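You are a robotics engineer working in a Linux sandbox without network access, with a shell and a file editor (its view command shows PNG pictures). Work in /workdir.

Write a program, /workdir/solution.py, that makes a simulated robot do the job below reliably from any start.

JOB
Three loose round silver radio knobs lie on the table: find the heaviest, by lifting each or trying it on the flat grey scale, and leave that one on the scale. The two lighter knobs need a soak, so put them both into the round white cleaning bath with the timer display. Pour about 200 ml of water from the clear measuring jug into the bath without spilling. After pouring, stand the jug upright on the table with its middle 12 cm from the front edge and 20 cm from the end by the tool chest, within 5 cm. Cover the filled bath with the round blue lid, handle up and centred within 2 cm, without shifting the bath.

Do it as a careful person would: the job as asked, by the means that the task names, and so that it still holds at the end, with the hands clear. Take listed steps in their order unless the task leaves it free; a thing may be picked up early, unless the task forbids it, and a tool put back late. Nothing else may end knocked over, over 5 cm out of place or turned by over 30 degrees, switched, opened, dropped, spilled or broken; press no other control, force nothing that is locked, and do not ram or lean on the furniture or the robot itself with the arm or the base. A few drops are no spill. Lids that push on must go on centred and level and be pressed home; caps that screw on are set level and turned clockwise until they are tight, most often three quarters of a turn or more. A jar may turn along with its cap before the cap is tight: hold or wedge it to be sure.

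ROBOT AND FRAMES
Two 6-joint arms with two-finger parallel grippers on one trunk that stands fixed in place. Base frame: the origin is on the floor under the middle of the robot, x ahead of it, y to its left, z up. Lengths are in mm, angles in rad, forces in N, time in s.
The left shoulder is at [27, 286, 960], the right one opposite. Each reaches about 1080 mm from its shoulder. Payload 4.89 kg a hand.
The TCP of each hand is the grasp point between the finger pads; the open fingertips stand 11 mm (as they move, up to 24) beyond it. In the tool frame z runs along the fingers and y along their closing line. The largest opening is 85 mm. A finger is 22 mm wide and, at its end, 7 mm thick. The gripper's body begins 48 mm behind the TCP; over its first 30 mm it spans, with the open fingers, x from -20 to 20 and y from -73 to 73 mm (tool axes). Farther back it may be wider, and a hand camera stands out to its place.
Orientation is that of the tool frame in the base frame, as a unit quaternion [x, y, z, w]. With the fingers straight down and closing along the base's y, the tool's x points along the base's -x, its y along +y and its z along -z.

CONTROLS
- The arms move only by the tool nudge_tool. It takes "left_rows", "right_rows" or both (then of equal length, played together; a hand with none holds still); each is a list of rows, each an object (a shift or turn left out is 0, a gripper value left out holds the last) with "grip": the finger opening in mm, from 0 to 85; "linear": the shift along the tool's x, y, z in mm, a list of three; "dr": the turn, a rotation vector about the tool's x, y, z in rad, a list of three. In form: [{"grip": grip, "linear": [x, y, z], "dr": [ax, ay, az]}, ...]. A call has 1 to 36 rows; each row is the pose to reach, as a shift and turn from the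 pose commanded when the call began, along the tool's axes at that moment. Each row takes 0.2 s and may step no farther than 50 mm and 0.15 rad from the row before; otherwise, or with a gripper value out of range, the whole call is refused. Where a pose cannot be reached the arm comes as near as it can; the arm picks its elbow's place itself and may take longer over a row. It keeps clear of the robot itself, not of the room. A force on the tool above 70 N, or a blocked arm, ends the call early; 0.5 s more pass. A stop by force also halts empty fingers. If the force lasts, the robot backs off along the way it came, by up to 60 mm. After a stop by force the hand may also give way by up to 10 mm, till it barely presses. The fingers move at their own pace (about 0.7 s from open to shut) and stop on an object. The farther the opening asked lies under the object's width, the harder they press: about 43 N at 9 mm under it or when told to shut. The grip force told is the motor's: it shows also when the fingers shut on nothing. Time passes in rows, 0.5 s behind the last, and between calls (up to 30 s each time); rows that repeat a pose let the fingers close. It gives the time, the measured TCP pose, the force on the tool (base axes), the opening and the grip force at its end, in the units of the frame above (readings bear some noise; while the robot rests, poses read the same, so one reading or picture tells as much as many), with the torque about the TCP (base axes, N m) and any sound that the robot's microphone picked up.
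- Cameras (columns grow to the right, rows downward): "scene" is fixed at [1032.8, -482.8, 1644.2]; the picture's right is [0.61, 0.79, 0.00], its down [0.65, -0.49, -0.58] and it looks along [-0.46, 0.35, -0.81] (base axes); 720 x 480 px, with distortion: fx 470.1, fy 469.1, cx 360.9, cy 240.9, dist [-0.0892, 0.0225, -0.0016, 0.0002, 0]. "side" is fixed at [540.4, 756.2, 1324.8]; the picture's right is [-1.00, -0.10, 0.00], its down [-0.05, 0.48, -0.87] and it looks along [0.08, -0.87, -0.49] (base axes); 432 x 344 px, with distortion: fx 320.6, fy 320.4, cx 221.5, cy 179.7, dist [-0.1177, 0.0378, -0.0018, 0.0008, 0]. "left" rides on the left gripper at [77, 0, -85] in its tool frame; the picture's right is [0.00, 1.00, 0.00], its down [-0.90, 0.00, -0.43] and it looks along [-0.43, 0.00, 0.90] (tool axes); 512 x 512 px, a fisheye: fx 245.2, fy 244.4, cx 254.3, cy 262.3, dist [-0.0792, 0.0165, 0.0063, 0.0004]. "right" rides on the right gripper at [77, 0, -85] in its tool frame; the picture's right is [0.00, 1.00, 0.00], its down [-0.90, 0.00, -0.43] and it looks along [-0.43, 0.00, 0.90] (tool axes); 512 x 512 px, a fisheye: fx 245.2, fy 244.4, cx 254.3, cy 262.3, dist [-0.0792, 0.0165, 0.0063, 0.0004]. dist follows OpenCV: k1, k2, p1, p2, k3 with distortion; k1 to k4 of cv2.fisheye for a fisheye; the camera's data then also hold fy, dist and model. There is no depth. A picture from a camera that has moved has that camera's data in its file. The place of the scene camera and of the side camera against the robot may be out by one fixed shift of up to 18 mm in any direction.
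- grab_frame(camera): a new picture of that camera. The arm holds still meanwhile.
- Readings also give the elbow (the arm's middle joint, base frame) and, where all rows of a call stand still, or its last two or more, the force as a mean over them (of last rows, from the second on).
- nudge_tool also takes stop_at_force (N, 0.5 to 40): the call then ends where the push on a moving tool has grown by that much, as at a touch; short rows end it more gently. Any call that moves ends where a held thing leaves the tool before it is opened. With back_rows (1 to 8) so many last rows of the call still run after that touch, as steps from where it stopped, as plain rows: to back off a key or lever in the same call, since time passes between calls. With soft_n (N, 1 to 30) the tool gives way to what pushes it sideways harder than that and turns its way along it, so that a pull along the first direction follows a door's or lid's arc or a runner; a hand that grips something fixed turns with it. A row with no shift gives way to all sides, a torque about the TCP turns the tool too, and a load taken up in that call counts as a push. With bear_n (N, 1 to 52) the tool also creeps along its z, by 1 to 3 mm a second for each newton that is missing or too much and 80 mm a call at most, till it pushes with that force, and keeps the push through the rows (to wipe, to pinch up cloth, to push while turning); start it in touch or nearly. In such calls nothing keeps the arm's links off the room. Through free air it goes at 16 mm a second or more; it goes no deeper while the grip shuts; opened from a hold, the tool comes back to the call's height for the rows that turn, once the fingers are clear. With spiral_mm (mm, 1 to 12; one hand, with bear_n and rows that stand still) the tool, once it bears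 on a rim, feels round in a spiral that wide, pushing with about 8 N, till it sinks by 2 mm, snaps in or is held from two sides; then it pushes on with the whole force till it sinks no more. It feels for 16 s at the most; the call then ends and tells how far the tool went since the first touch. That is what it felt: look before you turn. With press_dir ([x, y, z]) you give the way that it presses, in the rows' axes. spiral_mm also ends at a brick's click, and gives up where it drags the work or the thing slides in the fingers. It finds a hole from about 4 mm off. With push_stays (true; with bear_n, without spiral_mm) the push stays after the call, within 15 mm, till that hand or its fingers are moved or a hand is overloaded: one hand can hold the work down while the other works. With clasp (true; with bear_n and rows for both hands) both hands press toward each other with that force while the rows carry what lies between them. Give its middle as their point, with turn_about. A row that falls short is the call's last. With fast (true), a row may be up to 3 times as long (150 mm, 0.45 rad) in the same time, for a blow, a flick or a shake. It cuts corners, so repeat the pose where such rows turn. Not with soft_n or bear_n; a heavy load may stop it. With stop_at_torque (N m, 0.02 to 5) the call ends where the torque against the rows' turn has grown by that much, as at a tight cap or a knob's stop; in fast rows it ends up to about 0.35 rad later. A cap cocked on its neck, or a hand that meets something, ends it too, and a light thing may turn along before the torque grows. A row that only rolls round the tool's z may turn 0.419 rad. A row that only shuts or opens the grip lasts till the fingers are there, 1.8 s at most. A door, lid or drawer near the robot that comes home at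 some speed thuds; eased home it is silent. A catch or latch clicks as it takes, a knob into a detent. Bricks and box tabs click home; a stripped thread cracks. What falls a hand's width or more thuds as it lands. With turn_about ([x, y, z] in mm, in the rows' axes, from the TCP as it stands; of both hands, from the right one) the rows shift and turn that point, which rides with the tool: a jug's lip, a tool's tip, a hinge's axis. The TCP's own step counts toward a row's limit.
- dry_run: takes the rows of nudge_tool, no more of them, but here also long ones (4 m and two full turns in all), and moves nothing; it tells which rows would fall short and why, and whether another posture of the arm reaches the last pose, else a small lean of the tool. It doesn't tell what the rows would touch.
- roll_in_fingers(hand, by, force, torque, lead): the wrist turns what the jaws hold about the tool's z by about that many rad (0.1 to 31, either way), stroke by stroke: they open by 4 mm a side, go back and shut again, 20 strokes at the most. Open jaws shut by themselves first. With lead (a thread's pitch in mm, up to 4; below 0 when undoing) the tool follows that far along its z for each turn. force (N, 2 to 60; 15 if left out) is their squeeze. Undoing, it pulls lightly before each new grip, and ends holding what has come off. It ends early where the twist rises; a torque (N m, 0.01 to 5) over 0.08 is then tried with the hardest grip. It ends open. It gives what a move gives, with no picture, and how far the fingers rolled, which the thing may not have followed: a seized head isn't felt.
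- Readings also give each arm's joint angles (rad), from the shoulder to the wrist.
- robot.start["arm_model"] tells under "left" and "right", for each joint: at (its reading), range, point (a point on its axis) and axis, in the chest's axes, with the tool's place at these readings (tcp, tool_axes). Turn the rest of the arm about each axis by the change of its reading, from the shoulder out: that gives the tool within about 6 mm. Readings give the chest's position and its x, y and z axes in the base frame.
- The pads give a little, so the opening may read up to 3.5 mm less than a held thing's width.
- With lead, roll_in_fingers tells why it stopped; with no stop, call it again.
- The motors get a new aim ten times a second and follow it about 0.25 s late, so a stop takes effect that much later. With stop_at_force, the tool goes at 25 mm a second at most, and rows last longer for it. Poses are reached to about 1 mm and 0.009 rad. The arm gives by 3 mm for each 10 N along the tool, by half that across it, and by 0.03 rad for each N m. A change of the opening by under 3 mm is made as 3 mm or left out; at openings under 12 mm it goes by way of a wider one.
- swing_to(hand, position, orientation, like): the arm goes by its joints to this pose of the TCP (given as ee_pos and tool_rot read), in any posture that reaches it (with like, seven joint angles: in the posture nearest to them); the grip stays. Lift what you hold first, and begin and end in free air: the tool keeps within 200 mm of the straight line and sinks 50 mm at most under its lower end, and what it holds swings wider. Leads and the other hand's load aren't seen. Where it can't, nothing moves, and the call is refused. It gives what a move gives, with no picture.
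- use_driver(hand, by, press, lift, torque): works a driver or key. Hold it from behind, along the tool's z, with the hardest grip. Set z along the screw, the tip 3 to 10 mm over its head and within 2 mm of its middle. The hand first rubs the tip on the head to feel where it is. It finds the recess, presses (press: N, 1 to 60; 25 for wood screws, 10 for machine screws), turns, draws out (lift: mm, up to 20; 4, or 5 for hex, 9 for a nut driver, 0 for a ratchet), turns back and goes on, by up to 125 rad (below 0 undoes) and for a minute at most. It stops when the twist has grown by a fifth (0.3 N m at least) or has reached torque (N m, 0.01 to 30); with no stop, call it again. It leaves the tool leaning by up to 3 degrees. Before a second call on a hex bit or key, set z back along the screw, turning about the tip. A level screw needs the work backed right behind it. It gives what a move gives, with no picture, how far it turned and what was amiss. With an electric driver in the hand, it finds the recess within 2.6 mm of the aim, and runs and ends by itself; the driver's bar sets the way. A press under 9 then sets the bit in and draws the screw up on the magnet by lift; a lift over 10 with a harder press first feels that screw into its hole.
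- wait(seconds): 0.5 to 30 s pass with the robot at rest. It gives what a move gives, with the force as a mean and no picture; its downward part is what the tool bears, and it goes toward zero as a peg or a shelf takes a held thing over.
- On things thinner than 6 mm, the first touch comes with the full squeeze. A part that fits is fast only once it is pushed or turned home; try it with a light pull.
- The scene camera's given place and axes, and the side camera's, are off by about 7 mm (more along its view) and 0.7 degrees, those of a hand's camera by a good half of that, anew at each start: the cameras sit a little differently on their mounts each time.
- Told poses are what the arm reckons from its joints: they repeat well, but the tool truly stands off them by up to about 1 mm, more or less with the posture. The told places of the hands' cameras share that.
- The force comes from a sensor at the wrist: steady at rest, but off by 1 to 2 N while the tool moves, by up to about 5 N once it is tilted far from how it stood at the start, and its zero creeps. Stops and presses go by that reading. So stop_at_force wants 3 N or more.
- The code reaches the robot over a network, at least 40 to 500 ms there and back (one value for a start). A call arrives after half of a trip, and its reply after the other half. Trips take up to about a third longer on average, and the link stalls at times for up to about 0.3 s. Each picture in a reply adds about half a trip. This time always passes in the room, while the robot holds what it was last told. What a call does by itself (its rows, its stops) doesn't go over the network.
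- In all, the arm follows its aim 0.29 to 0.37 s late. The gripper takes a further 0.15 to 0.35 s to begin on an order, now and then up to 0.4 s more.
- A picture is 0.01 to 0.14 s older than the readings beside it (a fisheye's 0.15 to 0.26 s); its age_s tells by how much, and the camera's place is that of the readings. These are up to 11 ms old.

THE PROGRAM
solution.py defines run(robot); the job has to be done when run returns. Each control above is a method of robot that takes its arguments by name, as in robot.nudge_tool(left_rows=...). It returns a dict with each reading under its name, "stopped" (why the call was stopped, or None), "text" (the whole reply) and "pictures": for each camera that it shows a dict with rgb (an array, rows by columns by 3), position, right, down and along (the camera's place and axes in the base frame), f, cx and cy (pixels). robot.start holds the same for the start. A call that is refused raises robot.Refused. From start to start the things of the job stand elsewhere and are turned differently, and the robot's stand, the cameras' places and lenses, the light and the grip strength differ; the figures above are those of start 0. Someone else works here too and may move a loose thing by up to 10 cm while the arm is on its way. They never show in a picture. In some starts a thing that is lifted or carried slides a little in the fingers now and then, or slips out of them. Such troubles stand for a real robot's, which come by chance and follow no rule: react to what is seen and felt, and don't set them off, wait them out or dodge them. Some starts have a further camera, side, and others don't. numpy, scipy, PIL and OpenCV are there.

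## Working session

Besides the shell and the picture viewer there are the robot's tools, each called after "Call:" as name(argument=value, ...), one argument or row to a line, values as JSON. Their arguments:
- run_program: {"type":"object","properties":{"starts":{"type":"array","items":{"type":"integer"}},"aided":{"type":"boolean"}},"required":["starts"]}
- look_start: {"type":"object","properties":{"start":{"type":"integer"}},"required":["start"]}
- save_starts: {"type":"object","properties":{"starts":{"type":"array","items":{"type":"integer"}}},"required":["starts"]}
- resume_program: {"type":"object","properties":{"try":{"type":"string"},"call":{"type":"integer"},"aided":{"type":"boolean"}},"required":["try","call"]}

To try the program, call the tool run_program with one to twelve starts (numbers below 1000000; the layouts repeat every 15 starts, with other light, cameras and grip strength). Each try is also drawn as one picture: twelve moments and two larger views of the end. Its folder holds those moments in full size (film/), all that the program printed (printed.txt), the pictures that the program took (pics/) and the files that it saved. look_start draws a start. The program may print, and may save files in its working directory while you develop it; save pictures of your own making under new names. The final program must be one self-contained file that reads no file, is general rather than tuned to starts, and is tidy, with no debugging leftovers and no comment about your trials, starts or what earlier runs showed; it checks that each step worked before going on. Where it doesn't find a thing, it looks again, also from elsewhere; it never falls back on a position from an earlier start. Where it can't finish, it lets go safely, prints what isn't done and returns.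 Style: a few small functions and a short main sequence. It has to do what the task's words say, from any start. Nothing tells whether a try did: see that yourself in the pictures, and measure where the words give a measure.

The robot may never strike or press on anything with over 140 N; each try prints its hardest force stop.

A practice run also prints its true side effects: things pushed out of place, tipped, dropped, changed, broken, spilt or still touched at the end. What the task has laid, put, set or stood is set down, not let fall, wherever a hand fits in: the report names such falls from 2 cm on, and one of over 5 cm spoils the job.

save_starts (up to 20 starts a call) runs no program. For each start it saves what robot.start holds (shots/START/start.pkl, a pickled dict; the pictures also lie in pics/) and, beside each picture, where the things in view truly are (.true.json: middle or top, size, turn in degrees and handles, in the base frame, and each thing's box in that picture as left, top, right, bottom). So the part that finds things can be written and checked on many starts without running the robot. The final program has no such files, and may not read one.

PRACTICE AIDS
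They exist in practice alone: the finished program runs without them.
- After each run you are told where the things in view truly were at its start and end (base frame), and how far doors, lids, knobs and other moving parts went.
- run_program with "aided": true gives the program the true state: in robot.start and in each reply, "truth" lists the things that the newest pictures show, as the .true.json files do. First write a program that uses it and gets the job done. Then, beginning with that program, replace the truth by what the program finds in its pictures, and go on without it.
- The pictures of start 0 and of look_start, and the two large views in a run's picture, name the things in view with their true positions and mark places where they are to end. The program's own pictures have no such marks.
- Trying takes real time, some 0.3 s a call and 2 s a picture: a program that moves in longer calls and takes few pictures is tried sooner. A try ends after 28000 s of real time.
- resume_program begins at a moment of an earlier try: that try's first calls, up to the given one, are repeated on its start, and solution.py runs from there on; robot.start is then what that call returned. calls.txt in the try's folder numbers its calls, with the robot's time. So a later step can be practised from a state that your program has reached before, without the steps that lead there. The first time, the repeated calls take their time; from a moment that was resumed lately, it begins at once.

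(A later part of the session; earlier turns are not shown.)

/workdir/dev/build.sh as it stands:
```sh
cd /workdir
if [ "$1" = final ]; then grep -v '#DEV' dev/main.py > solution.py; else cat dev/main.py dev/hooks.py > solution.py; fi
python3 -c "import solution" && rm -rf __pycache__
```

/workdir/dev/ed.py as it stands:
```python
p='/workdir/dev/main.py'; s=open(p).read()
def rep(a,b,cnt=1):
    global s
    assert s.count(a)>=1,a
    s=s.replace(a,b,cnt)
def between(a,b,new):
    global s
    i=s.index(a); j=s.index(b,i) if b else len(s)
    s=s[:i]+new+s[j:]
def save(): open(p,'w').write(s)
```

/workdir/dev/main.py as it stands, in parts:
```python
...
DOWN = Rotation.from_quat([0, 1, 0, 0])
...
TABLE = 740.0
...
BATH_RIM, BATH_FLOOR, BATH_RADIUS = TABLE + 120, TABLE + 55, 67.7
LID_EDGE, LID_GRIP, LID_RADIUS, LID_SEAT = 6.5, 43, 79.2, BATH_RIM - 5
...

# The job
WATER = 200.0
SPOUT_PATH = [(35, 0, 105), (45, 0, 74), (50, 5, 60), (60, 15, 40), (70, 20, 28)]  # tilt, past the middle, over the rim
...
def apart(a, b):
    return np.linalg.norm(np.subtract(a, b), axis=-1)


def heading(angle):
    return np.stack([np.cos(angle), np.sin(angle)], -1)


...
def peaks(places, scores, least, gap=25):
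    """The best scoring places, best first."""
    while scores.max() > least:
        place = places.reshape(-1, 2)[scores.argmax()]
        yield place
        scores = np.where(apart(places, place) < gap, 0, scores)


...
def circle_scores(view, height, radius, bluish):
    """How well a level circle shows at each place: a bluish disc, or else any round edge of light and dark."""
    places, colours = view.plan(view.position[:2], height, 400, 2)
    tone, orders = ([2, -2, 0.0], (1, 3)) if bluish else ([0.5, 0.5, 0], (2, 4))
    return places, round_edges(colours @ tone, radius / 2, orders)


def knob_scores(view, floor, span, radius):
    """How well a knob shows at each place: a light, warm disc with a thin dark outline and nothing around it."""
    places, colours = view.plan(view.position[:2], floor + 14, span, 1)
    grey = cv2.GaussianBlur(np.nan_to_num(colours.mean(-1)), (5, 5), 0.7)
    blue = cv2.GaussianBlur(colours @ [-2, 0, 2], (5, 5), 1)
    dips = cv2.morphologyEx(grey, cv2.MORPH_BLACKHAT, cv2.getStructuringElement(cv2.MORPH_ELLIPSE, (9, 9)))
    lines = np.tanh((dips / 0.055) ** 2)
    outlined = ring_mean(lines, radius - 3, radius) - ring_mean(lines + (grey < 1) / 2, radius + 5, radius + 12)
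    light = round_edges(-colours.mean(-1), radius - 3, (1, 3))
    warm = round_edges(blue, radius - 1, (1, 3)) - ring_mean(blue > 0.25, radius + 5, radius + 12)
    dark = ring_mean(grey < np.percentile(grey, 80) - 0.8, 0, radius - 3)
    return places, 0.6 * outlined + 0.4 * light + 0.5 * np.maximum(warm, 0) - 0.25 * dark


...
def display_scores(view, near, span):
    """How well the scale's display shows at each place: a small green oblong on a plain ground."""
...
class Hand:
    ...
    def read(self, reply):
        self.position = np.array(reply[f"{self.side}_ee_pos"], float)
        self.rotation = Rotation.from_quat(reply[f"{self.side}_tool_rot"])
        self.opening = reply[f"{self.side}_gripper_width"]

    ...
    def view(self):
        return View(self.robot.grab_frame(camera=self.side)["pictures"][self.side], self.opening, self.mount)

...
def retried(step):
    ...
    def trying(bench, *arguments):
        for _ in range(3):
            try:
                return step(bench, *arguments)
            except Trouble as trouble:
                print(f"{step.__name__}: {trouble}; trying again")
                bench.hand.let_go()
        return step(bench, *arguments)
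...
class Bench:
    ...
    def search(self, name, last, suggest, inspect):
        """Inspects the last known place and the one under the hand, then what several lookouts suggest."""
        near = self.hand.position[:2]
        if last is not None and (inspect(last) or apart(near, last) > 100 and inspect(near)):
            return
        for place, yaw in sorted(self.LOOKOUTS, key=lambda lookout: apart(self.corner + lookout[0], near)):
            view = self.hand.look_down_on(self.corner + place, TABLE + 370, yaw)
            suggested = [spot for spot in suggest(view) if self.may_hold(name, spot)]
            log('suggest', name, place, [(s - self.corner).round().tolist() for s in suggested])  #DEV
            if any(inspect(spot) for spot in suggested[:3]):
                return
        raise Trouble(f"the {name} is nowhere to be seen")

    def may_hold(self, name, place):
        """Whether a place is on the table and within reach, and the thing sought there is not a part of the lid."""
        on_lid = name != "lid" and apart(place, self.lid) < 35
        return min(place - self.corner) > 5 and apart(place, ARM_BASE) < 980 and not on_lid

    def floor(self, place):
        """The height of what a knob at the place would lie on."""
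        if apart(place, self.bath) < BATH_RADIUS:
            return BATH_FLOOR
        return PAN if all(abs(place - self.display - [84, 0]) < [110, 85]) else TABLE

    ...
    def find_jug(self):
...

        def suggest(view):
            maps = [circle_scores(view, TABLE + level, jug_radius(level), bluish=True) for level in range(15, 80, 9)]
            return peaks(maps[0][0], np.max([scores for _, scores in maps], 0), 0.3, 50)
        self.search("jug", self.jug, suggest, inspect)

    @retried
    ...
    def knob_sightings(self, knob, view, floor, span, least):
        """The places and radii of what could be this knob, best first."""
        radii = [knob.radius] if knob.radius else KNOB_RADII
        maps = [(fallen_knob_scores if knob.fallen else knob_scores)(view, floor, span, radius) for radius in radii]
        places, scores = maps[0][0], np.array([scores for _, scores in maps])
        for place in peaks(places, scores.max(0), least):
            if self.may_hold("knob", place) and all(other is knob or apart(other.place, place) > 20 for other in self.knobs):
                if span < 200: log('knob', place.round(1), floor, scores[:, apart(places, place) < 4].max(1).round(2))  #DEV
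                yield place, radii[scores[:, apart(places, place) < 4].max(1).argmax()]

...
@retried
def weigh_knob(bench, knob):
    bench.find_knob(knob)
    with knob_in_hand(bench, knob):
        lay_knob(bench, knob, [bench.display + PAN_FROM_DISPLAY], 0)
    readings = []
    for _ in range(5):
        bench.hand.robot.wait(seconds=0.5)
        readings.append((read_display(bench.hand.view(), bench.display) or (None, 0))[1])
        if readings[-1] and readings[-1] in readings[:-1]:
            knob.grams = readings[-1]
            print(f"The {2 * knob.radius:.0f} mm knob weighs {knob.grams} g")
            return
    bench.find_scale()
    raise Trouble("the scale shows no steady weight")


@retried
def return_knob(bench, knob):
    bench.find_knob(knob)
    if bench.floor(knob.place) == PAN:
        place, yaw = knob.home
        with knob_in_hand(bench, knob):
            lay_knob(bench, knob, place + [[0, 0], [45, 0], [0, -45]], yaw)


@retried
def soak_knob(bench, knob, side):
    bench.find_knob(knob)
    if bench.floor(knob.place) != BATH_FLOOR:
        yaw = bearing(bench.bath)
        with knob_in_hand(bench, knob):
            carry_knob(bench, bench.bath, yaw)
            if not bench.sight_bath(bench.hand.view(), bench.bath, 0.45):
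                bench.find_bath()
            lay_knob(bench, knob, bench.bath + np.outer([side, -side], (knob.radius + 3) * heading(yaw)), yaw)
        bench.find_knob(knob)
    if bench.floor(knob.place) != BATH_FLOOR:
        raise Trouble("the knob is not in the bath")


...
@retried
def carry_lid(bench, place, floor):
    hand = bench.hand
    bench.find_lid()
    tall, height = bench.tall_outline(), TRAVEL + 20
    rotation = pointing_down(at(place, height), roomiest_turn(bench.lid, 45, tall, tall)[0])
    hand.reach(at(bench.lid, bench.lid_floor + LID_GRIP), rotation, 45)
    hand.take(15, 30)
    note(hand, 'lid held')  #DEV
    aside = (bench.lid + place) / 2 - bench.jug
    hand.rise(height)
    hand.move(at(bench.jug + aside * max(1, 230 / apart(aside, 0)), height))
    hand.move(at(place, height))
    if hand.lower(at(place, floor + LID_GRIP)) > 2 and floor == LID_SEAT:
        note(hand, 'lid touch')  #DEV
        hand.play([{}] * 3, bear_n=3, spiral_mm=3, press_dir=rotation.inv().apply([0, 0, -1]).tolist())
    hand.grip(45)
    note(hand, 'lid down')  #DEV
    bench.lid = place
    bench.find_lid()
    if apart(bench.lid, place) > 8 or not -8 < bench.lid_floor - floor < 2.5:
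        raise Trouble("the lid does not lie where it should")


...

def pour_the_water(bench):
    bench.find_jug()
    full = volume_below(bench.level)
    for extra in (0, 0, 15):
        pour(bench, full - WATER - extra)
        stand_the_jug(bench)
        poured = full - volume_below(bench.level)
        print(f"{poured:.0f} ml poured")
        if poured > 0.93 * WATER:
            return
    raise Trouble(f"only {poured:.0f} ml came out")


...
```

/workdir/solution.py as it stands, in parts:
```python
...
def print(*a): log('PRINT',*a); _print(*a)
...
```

```bash
cd /workdir; grep -H " final " runs/0{18,25,27}_start*/log.txt | sed -E 's/runs\///; s/\/log.txt:\[[0-9]+ v[0-9]+\]//; s/ w [0-9.]+ gf [0-9.]+//' | cut -c1-150; ls runs/027_start106/film
```

```text
018_start18 final 67.2 keep 172 [ 893.7 -348.1  983.6] tilt 64.05 f [-0.4, 0.2, -1.9] tq [-0.1, 0.07, 0.0] []
018_start45 final 67.6 keep 165 [ 992.1 -161.9  984.2] tilt 64.57 f [1.4, 5.1, -3.5] tq [-0.42, 0.05, -0.76] []
018_start47 final 67.7 keep 164 [986.1 -44.9 988.8] tilt 64.53 f [2.7, 2.7, -1.2] tq [-0.2, 0.51, -0.22] []
018_start48 final 68.0 keep 157 [ 890.7 -349.7  983.6] tilt 64.89 f [2.7, -0.1, -4.6] tq [-0.14, 0.1, 0.02] []
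018_start49 final 68.9 keep 144 [ 958.4 -135.3  985.1] tilt 65.43 f [0.2, 1.3, -2.3] tq [0.0, 0.2, -0.15] []
018_start50 final 62.3 keep 264 [ 887.5 -284.5  984.1] tilt 59.39 f [0.3, -2.4, -4.5] tq [0.24, 0.12, 0.32] []
018_start51 final 66.3 keep 186 [ 870.  -327.   983.5] tilt 63.2 f [0.0, -1.5, 0.6] tq [-0.05, 0.67, 0.16] []
018_start52 final 68.3 keep 152 [ 931.5 -237.8  984.5] tilt 65.08 f [2.9, -1.3, -0.5] tq [0.22, 0.49, 0.23] []
018_start53 final 65.0 keep 211 [ 959.4 -304.8  983.7] tilt 62.0 f [3.9, -1.8, -1.4] tq [-0.1, 0.66, 0.28] []
025_start54 final 62.9 keep 252 [ 934.7 -209.2  984.5] tilt 59.87 f [-4.1, 1.9, -2.9] tq [-0.38, -0.2, -0.34] []
025_start55 final 67.5 keep 166 [950.  -89.9 984.6] tilt 64.33 f [-1.1, 3.9, -3.3] tq [-0.14, 0.15, -0.51] []
025_start56 final 63.0 keep 250 [ 917.  -264.9  982.4] tilt 60.03 f [0.4, -0.8, -4.9] tq [-0.08, -0.04, 0.12] []
025_start57 final 65.1 keep 209 [903.6 -99.8 983.8] tilt 61.96 f [-1.5, 0.8, -5.4] tq [-0.03, -0.21, -0.19] []
025_start57 final 65.9 keep 194 [899.2 -98.4 985.7] tilt 63.2 f [-1.2, 1.1, -5.2] tq [-0.05, -0.29, -0.22] []
025_start58 final 66.3 keep 186 [ 911.9 -234.6  982.6] tilt 63.21 f [-0.5, 0.0, -2.8] tq [-0.1, 0.04, -0.01] []
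025_start59 final 65.6 keep 200 [ 957.3 -263.3  983.3] tilt 62.32 f [4.5, -1.4, -3.4] tq [0.0, 0.42, 0.31] []
025_start61 final 62.5 keep 259 [1033.4 -137.3  983.9] tilt 59.18 f [-0.1, -0.7, -5.2] tq [0.16, -0.09, 0.0] []
025_start62 final 67.0 keep 175 [997.6 -44.3 984.7] tilt 63.52 f [2.0, -5.1, -7.9] tq [0.59, -0.4, 0.62] []
025_start62 final 68.0 keep 158 [996.8 -44.3 984.3] tilt 64.76 f [2.4, -6.0, -7.6] tq [0.61, -0.41, 0.74] []
025_start63 final 67.5 keep 166 [ 888.  -347.7  985.3] tilt 64.24 f [0.1, 0.0, -5.9] tq [0.08, -0.29, 0.11] []
025_start64 final 62.1 keep 268 [ 966.1 -135.5  981.7] tilt 58.91 f [2.9, -0.4, -5.5] tq [0.15, 0.08, 0.09] []
025_start68 final 62.5 keep 259 [ 963.  -303.6  982.3] tilt 59.26 f [0.9, -0.1, -4.6] tq [-0.16, 0.12, -0.05] []
025_start76 final 68.1 keep 156 [1030.  -141.   983.6] tilt 64.51 f [-0.9, 2.1, -0.3] tq [0.1, 0.38, -0.29] []
027_start100 final 67.7 keep 158 [951.9 -88.8 983.6] tilt 64.74 f [0.5, 0.9, -2.4] tq [0.01, 0.2, -0.08] []
027_start101 final 66.4 keep 180 [ 912.3 -267.1  984.7] tilt 63.5 f [-3.0, -0.1, -3.4] tq [-0.14, -0.16, -0.08] []
027_start102 final 64.3 keep 218 [905.2 -96.3 984.4] tilt 61.03 f [-0.6, -0.9, -3.7] tq [0.16, 0.05, 0.1] []
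027_start103 final 65.0 keep 205 [ 912.8 -235.4  983.8] tilt 61.73 f [0.0, 1.6, -1.5] tq [-0.3, 0.37, -0.15] []
027_start104 final 64.3 keep 218 [ 955.3 -263.5  985.9] tilt 61.06 f [-2.8, -1.0, -2.8] tq [-0.15, -0.11, 0.09] []
027_start105 final 69.5 keep 130 [ 987.  -165.6  986.2] tilt 66.19 f [-1.5, -0.3, -4.8] tq [-0.07, -0.28, 0.0] []
027_start105 final 69.5 keep 130 [ 989.2 -164.7  984.8] tilt 66.41 f [-1.9, -0.8, -3.8] tq [-0.07, -0.19, 0.04] []
027_start106 final 67.8 keep 156 [1032.7 -140.6  984. ] tilt 64.62 f [7.3, -0.6, -1.3] tq [0.16, 0.79, 0.11] []
027_start107 final 64.0 keep 222 [996.7 -43.9 986.1] tilt 61.02 f [0.4, 2.1, -4.9] tq [0.04, 0.05, -0.25] []
027_start107 final 64.0 keep 222 [1000.   -42.5  984.3] tilt 61.03 f [0.0, 2.4, -5.3] tq [0.03, -0.1, -0.29] []
027_start108 final 65.0 keep 205 [ 895.3 -349.7  983.8] tilt 61.64 f [-0.1, 0.2, -3.8] tq [-0.09, 0.08, -0.07] []
027_start109 final 63.9 keep 226 [ 963.6 -135.9  985.1] tilt 60.55 f [-0.6, -3.4, -0.9] tq [0.25, 0.37, 0.28] []
027_start110 final 69.3 keep 132 [ 878.7 -285.3  985.6] tilt 66.02 f [-2.6, 0.7, -3.4] tq [0.02, -0.08, -0.21] []
027_start111 final 69.5 keep 129 [ 864.6 -327.8  985.6] tilt 66.67 f [-0.2, -1.2, -2.9] tq [-0.02, 0.04, 0.14] []
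00_0s.png
01_26s.png
02_52s.png
03_94s.png
04_125s.png
05_162s.png
06_204s.png
07_256s.png
08_319s.png
09_446s.png
10_555s.png
11_686s.png
```

View /workdir/runs/027_start106/film.png

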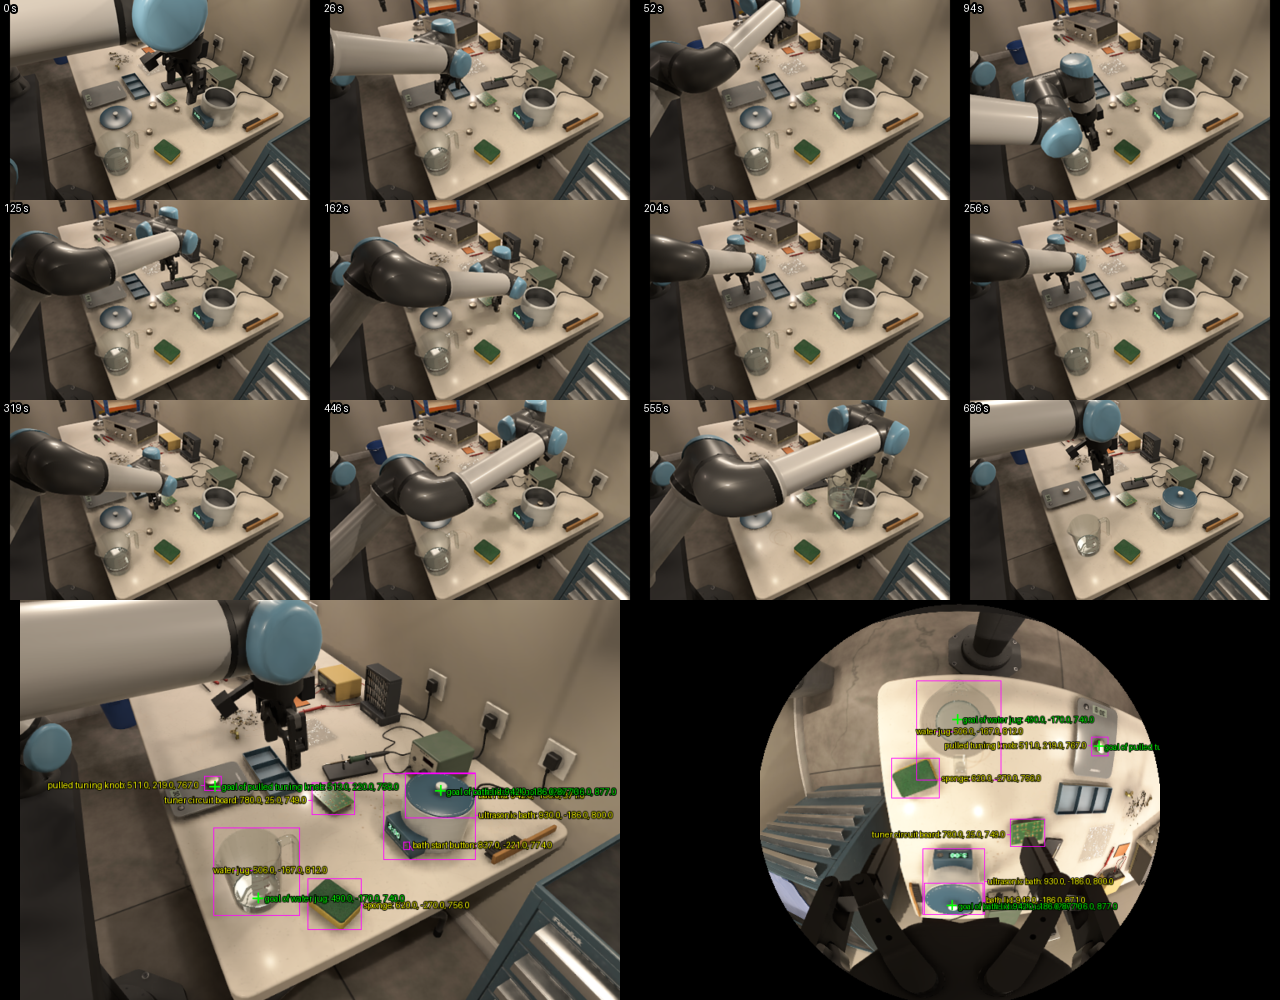

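```bash
cd /workdir; sh dev/build.sh final; awk 'length>120{print FILENAME":"NR": "$0}' solution.py; python3 -m pyflakes solution.py 2>&1 | head; grep -n -E "\blog\(|note\(|truth|open\(" solution.py; wc -l solution.py
```

```text
solution.py:252:             for glyph in np.array_split(ink[top:top + height, left:left + width], max(1, round(width / height / 0.75)), 1):
solution.py:348:         first, last = (np.r_[p, (r * DOWN).as_rotvec()] for p, r in ((self.position, self.rotation), (position, rotation)))
solution.py:451:     LOOKOUTS = [((130, 130), 0), ((150, 450), 0), ((330, 330), 0), ((480, 200), 1.6), ((300, 60), 1.2), ((370, 500), -1.2)]
solution.py:494:                 maps = {floor: circle_scores(view, floor + LID_EDGE, LID_RADIUS, bluish=True) for floor in TABLE + np.arange(-16, 136, 8)}
solution.py:507:         self.search("lid", self.lid, lambda view: peaks(*circle_scores(view, TABLE + LID_EDGE, LID_RADIUS, bluish=True), 0.2, 60), inspect)
solution.py:514:         for offset, height, yaw in (([20, -150], 330, 0), ([140, -90], 420, 0), ([30, 0], 270, -1.1), ([30, 0], 270, 1.1)):
solution.py:528:         self.search("scale", self.display, lambda view: peaks(*display_scores(view, view.position[:2], 330), 0.5, 60), inspect)
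solution.py:541:         self.search("bath", self.bath, lambda view: peaks(*circle_scores(view, BATH_RIM, BATH_RADIUS, bluish=False), 0.3), inspect)
solution.py:567:         for offset, yaw in (([0, 0], 0), ([-30, 30], 0), ([-30, -30], 0), ([30, -20], 1.6), ([-20, -30], 1.6), ([25, 25], -1.6)):
solution.py:580:             if self.may_hold("knob", place) and all(other is knob or apart(other.place, place) > 20 for other in self.knobs):
solution.py:613:         return np.vstack([self.jug + 70 * ways, self.jug + 90 * heading(self.handle) + 14 * ways, self.bath + 82 * ways])
solution.py:632:     """The hand's yaw, and its lean toward the camera, that keep its fingers off low things and the rest off tall ones."""
python3.13: No module named pyflakes
146:        return np.log(seen + 10)
912 solution.py
```

```bash
cd /workdir/dev; python3 - <<'E'
from ed import *
rep("""            for glyph in np.array_split(ink[top:top + height, left:left + width], max(1, round(width / height / 0.75)), 1):
""","""            letters = max(1, round(width / height / 0.75))
            for glyph in np.array_split(ink[top:top + height, left:left + width], letters, axis=1):
""")
rep("""        first, last = (np.r_[p, (r * DOWN).as_rotvec()] for p, r in ((self.position, self.rotation), (position, rotation)))
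""","""        first = np.r_[self.position, (self.rotation * DOWN).as_rotvec()]
        last = np.r_[position, (rotation * DOWN).as_rotvec()]
""")
rep("""    LOOKOUTS = [((130, 130), 0), ((150, 450), 0), ((330, 330), 0), ((480, 200), 1.6), ((300, 60), 1.2), ((370, 500), -1.2)]
""","")
rep("""# The job
WATER""","""# Where the camera looks from: an offset from the table's corner or from the thing, and the hand's yaw
LOOKOUTS = [((130, 130), 0), ((150, 450), 0), ((330, 330), 0), ((480, 200), 1.6), ((300, 60), 1.2), ((370, 500), -1.2)]
JUG_VIEWS = [((0, 0), 0), ((-30, 30), 0), ((-30, -30), 0), ((30, -20), 1.6), ((-20, -30), 1.6), ((25, 25), -1.6)]
LID_VIEWS = [((20, -150, 330), 0), ((140, -90, 420), 0), ((30, 0, 270), -1.1), ((30, 0, 270), 1.1)]

# The job
WATER""")
rep("""        for offset, height, yaw in (([20, -150], 330, 0), ([140, -90], 420, 0), ([30, 0], 270, -1.1), ([30, 0], 270, 1.1)):
""","""        for (*offset, height), yaw in LID_VIEWS:
""")
rep("""        for offset, yaw in (([0, 0], 0), ([-30, 30], 0), ([-30, -30], 0), ([30, -20], 1.6), ([-20, -30], 1.6), ([25, 25], -1.6)):
""","""        for offset, yaw in JUG_VIEWS:
""")
rep("""                maps = {floor: circle_scores(view, floor + LID_EDGE, LID_RADIUS, bluish=True) for floor in TABLE + np.arange(-16, 136, 8)}
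""","""                maps = {floor: lid_scores(view, floor) for floor in TABLE + np.arange(-16, 136, 8)}
""")
rep("peaks(*circle_scores(view, TABLE + LID_EDGE, LID_RADIUS, bluish=True), 0.2, 60)","peaks(*lid_scores(view, TABLE), 0.2, 60)")
rep("circle_scores(view, BATH_RIM, BATH_RADIUS, bluish=False)","bath_scores(view)",2)
rep("""def knob_scores(view""","""def lid_scores(view, floor):
    return circle_scores(view, floor + LID_EDGE, LID_RADIUS, bluish=True)


def bath_scores(view):
    return circle_scores(view, BATH_RIM, BATH_RADIUS, bluish=False)


def knob_scores(view""")
rep("""        for place in peaks(places, scores.max(0), least):
            if self.may_hold("knob", place) and all(other is knob or apart(other.place, place) > 20 for other in self.knobs):
""","""        others = [other.place for other in self.knobs if other is not knob]
        for place in peaks(places, scores.max(0), least):
            if self.may_hold("knob", place) and all(apart(other, place) > 20 for other in others):
""")
rep("""        return np.vstack([self.jug + 70 * ways, self.jug + 90 * heading(self.handle) + 14 * ways, self.bath + 82 * ways])
""","""        handle = self.jug + 90 * heading(self.handle)
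        return np.vstack([self.jug + 70 * ways, handle + 14 * ways, self.bath + 82 * ways])
""")
rep("""The hand's yaw, and its lean toward the camera, that keep its fingers off low things and the rest off tall ones.""",
    """The yaw and the lean toward the camera that keep the fingers off low things and the hand off tall ones.""")
rep("""    except Trouble as trouble:
        print(f"Stopped""","""    except Exception as trouble:
        print(f"Stopped""")
rep("""def carry_lid(bench, place, floor):
""","""def carry_lid(bench, place, floor):
    \"\"\"Carries the lid around the jug and lays it down; where it catches on the bath's rim, it is eased in.\"\"\"
""")
rep("""def weigh_knob(bench, knob):
""","""def weigh_knob(bench, knob):
    \"\"\"Lays a knob on the scale and reads the display until it shows the same twice.\"\"\"
""")
rep("""def return_knob(bench, knob):
""","""def return_knob(bench, knob):
    \"\"\"Takes a knob off the scale and back to the table.\"\"\"
""")
rep("""def soak_knob(bench, knob, side):
""","""def soak_knob(bench, knob, side):
    \"\"\"Sets a knob on the far (1) or the near (-1) half of the bath's floor.\"\"\"
""")
rep("""def pour_the_water(bench):
""","""def pour_the_water(bench):
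    \"\"\"Pours, measures what is left in the standing jug, and tops up if too little came out.\"\"\"
""")
save()
E
cp main.py main_030.py; cd ..; sh dev/build.sh final; awk 'length>120{print FILENAME":"NR": "$0}' solution.py
python3 - <<'E'
import ast,builtins,re
src=open('/workdir/solution.py').read(); t=ast.parse(src)
defs=[n.name for n in ast.walk(t) if isinstance(n,(ast.FunctionDef,ast.ClassDef))]+[n.id for n in ast.walk(t) if isinstance(n,ast.Name) and isinstance(n.ctx,ast.Store)]+[a.arg for n in ast.walk(t) if isinstance(n,ast.arguments) for a in n.args+[x for x in (n.vararg,n.kwarg) if x]]+[a.asname or a.name for n in ast.walk(t) if isinstance(n,(ast.Import,ast.ImportFrom)) for a in n.names]+[n.name for n in ast.walk(t) if isinstance(n,ast.ExceptHandler)]
print('undefined',{n.id for n in ast.walk(t) if isinstance(n,ast.Name)}-set(defs)-set(dir(builtins)))
print('unused',[d for d in set(defs) if len(re.findall(r'\b'+d+r'\b',src))<2])
E
```

```text
solution.py:542:         self.search("scale", self.display, lambda view: peaks(*display_scores(view, view.position[:2], 330), 0.5, 60), inspect)
undefined set()Traceback (most recent call last):
  File "<stdin>", line 5, in <module>
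TypeError: can only concatenate str (not "NoneType") to str
```

```bash
cd /workdir/dev; python3 - <<'E'
from ed import *
rep("""        self.search("scale", self.display, lambda view: peaks(*display_scores(view, view.position[:2], 330), 0.5, 60), inspect)
""","""
        def suggest(view):
            return peaks(*display_scores(view, view.position[:2], 330), 0.5, 60)
        self.search("scale", self.display, suggest, inspect)
""")
rep("sorted(self.LOOKOUTS,","sorted(LOOKOUTS,")
save()
E
cp main.py main_030.py; cd ..; sh dev/build.sh final; awk 'length>120{print FILENAME":"NR": "$0}' solution.py
cat > dev/lint.py <<'E'
import ast,builtins,re
src=open('/workdir/solution.py').read(); t=ast.parse(src)
defs=[n.name for n in ast.walk(t) if isinstance(n,(ast.FunctionDef,ast.ClassDef))]+[n.id for n in ast.walk(t) if isinstance(n,ast.Name) and isinstance(n.ctx,ast.Store)]+[a.arg for n in ast.walk(t) if isinstance(n,ast.arguments) for a in n.args+[x for x in (n.vararg,n.kwarg) if x]]+[a.asname or a.name for n in ast.walk(t) if isinstance(n,(ast.Import,ast.ImportFrom)) for a in n.names]+[n.name for n in ast.walk(t) if isinstance(n,ast.ExceptHandler) and n.name]
print('undefined',{n.id for n in ast.walk(t) if isinstance(n,ast.Name)}-set(defs)-set(dir(builtins)))
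print('unused',[d for d in set(defs) if len(re.findall(r'\b'+d+r'\b',src))<2])
stored={n.attr for n in ast.walk(t) if isinstance(n,ast.Attribute) and isinstance(n.ctx,ast.Store)}|set(defs)
print('attrs',{n.attr for n in ast.walk(t) if isinstance(n,ast.Attribute) and (isinstance(n.value,ast.Name) and n.value.id in('self','bench','hand','knob','view') or isinstance(n.value,ast.Attribute) and n.value.attr=='hand')}-stored)
E
python3 dev/lint.py; grep -n "LOOKOUTS" solution.py; sh dev/build.sh
```

```text
undefined set()
unused ['run']
attrs set()
48:LOOKOUTS = [((130, 130), 0), ((150, 450), 0), ((330, 330), 0), ((480, 200), 1.6), ((300, 60), 1.2), ((370, 500), -1.2)]
478:        for place, yaw in sorted(LOOKOUTS, key=lambda lookout: apart(self.corner + lookout[0], near)):
```

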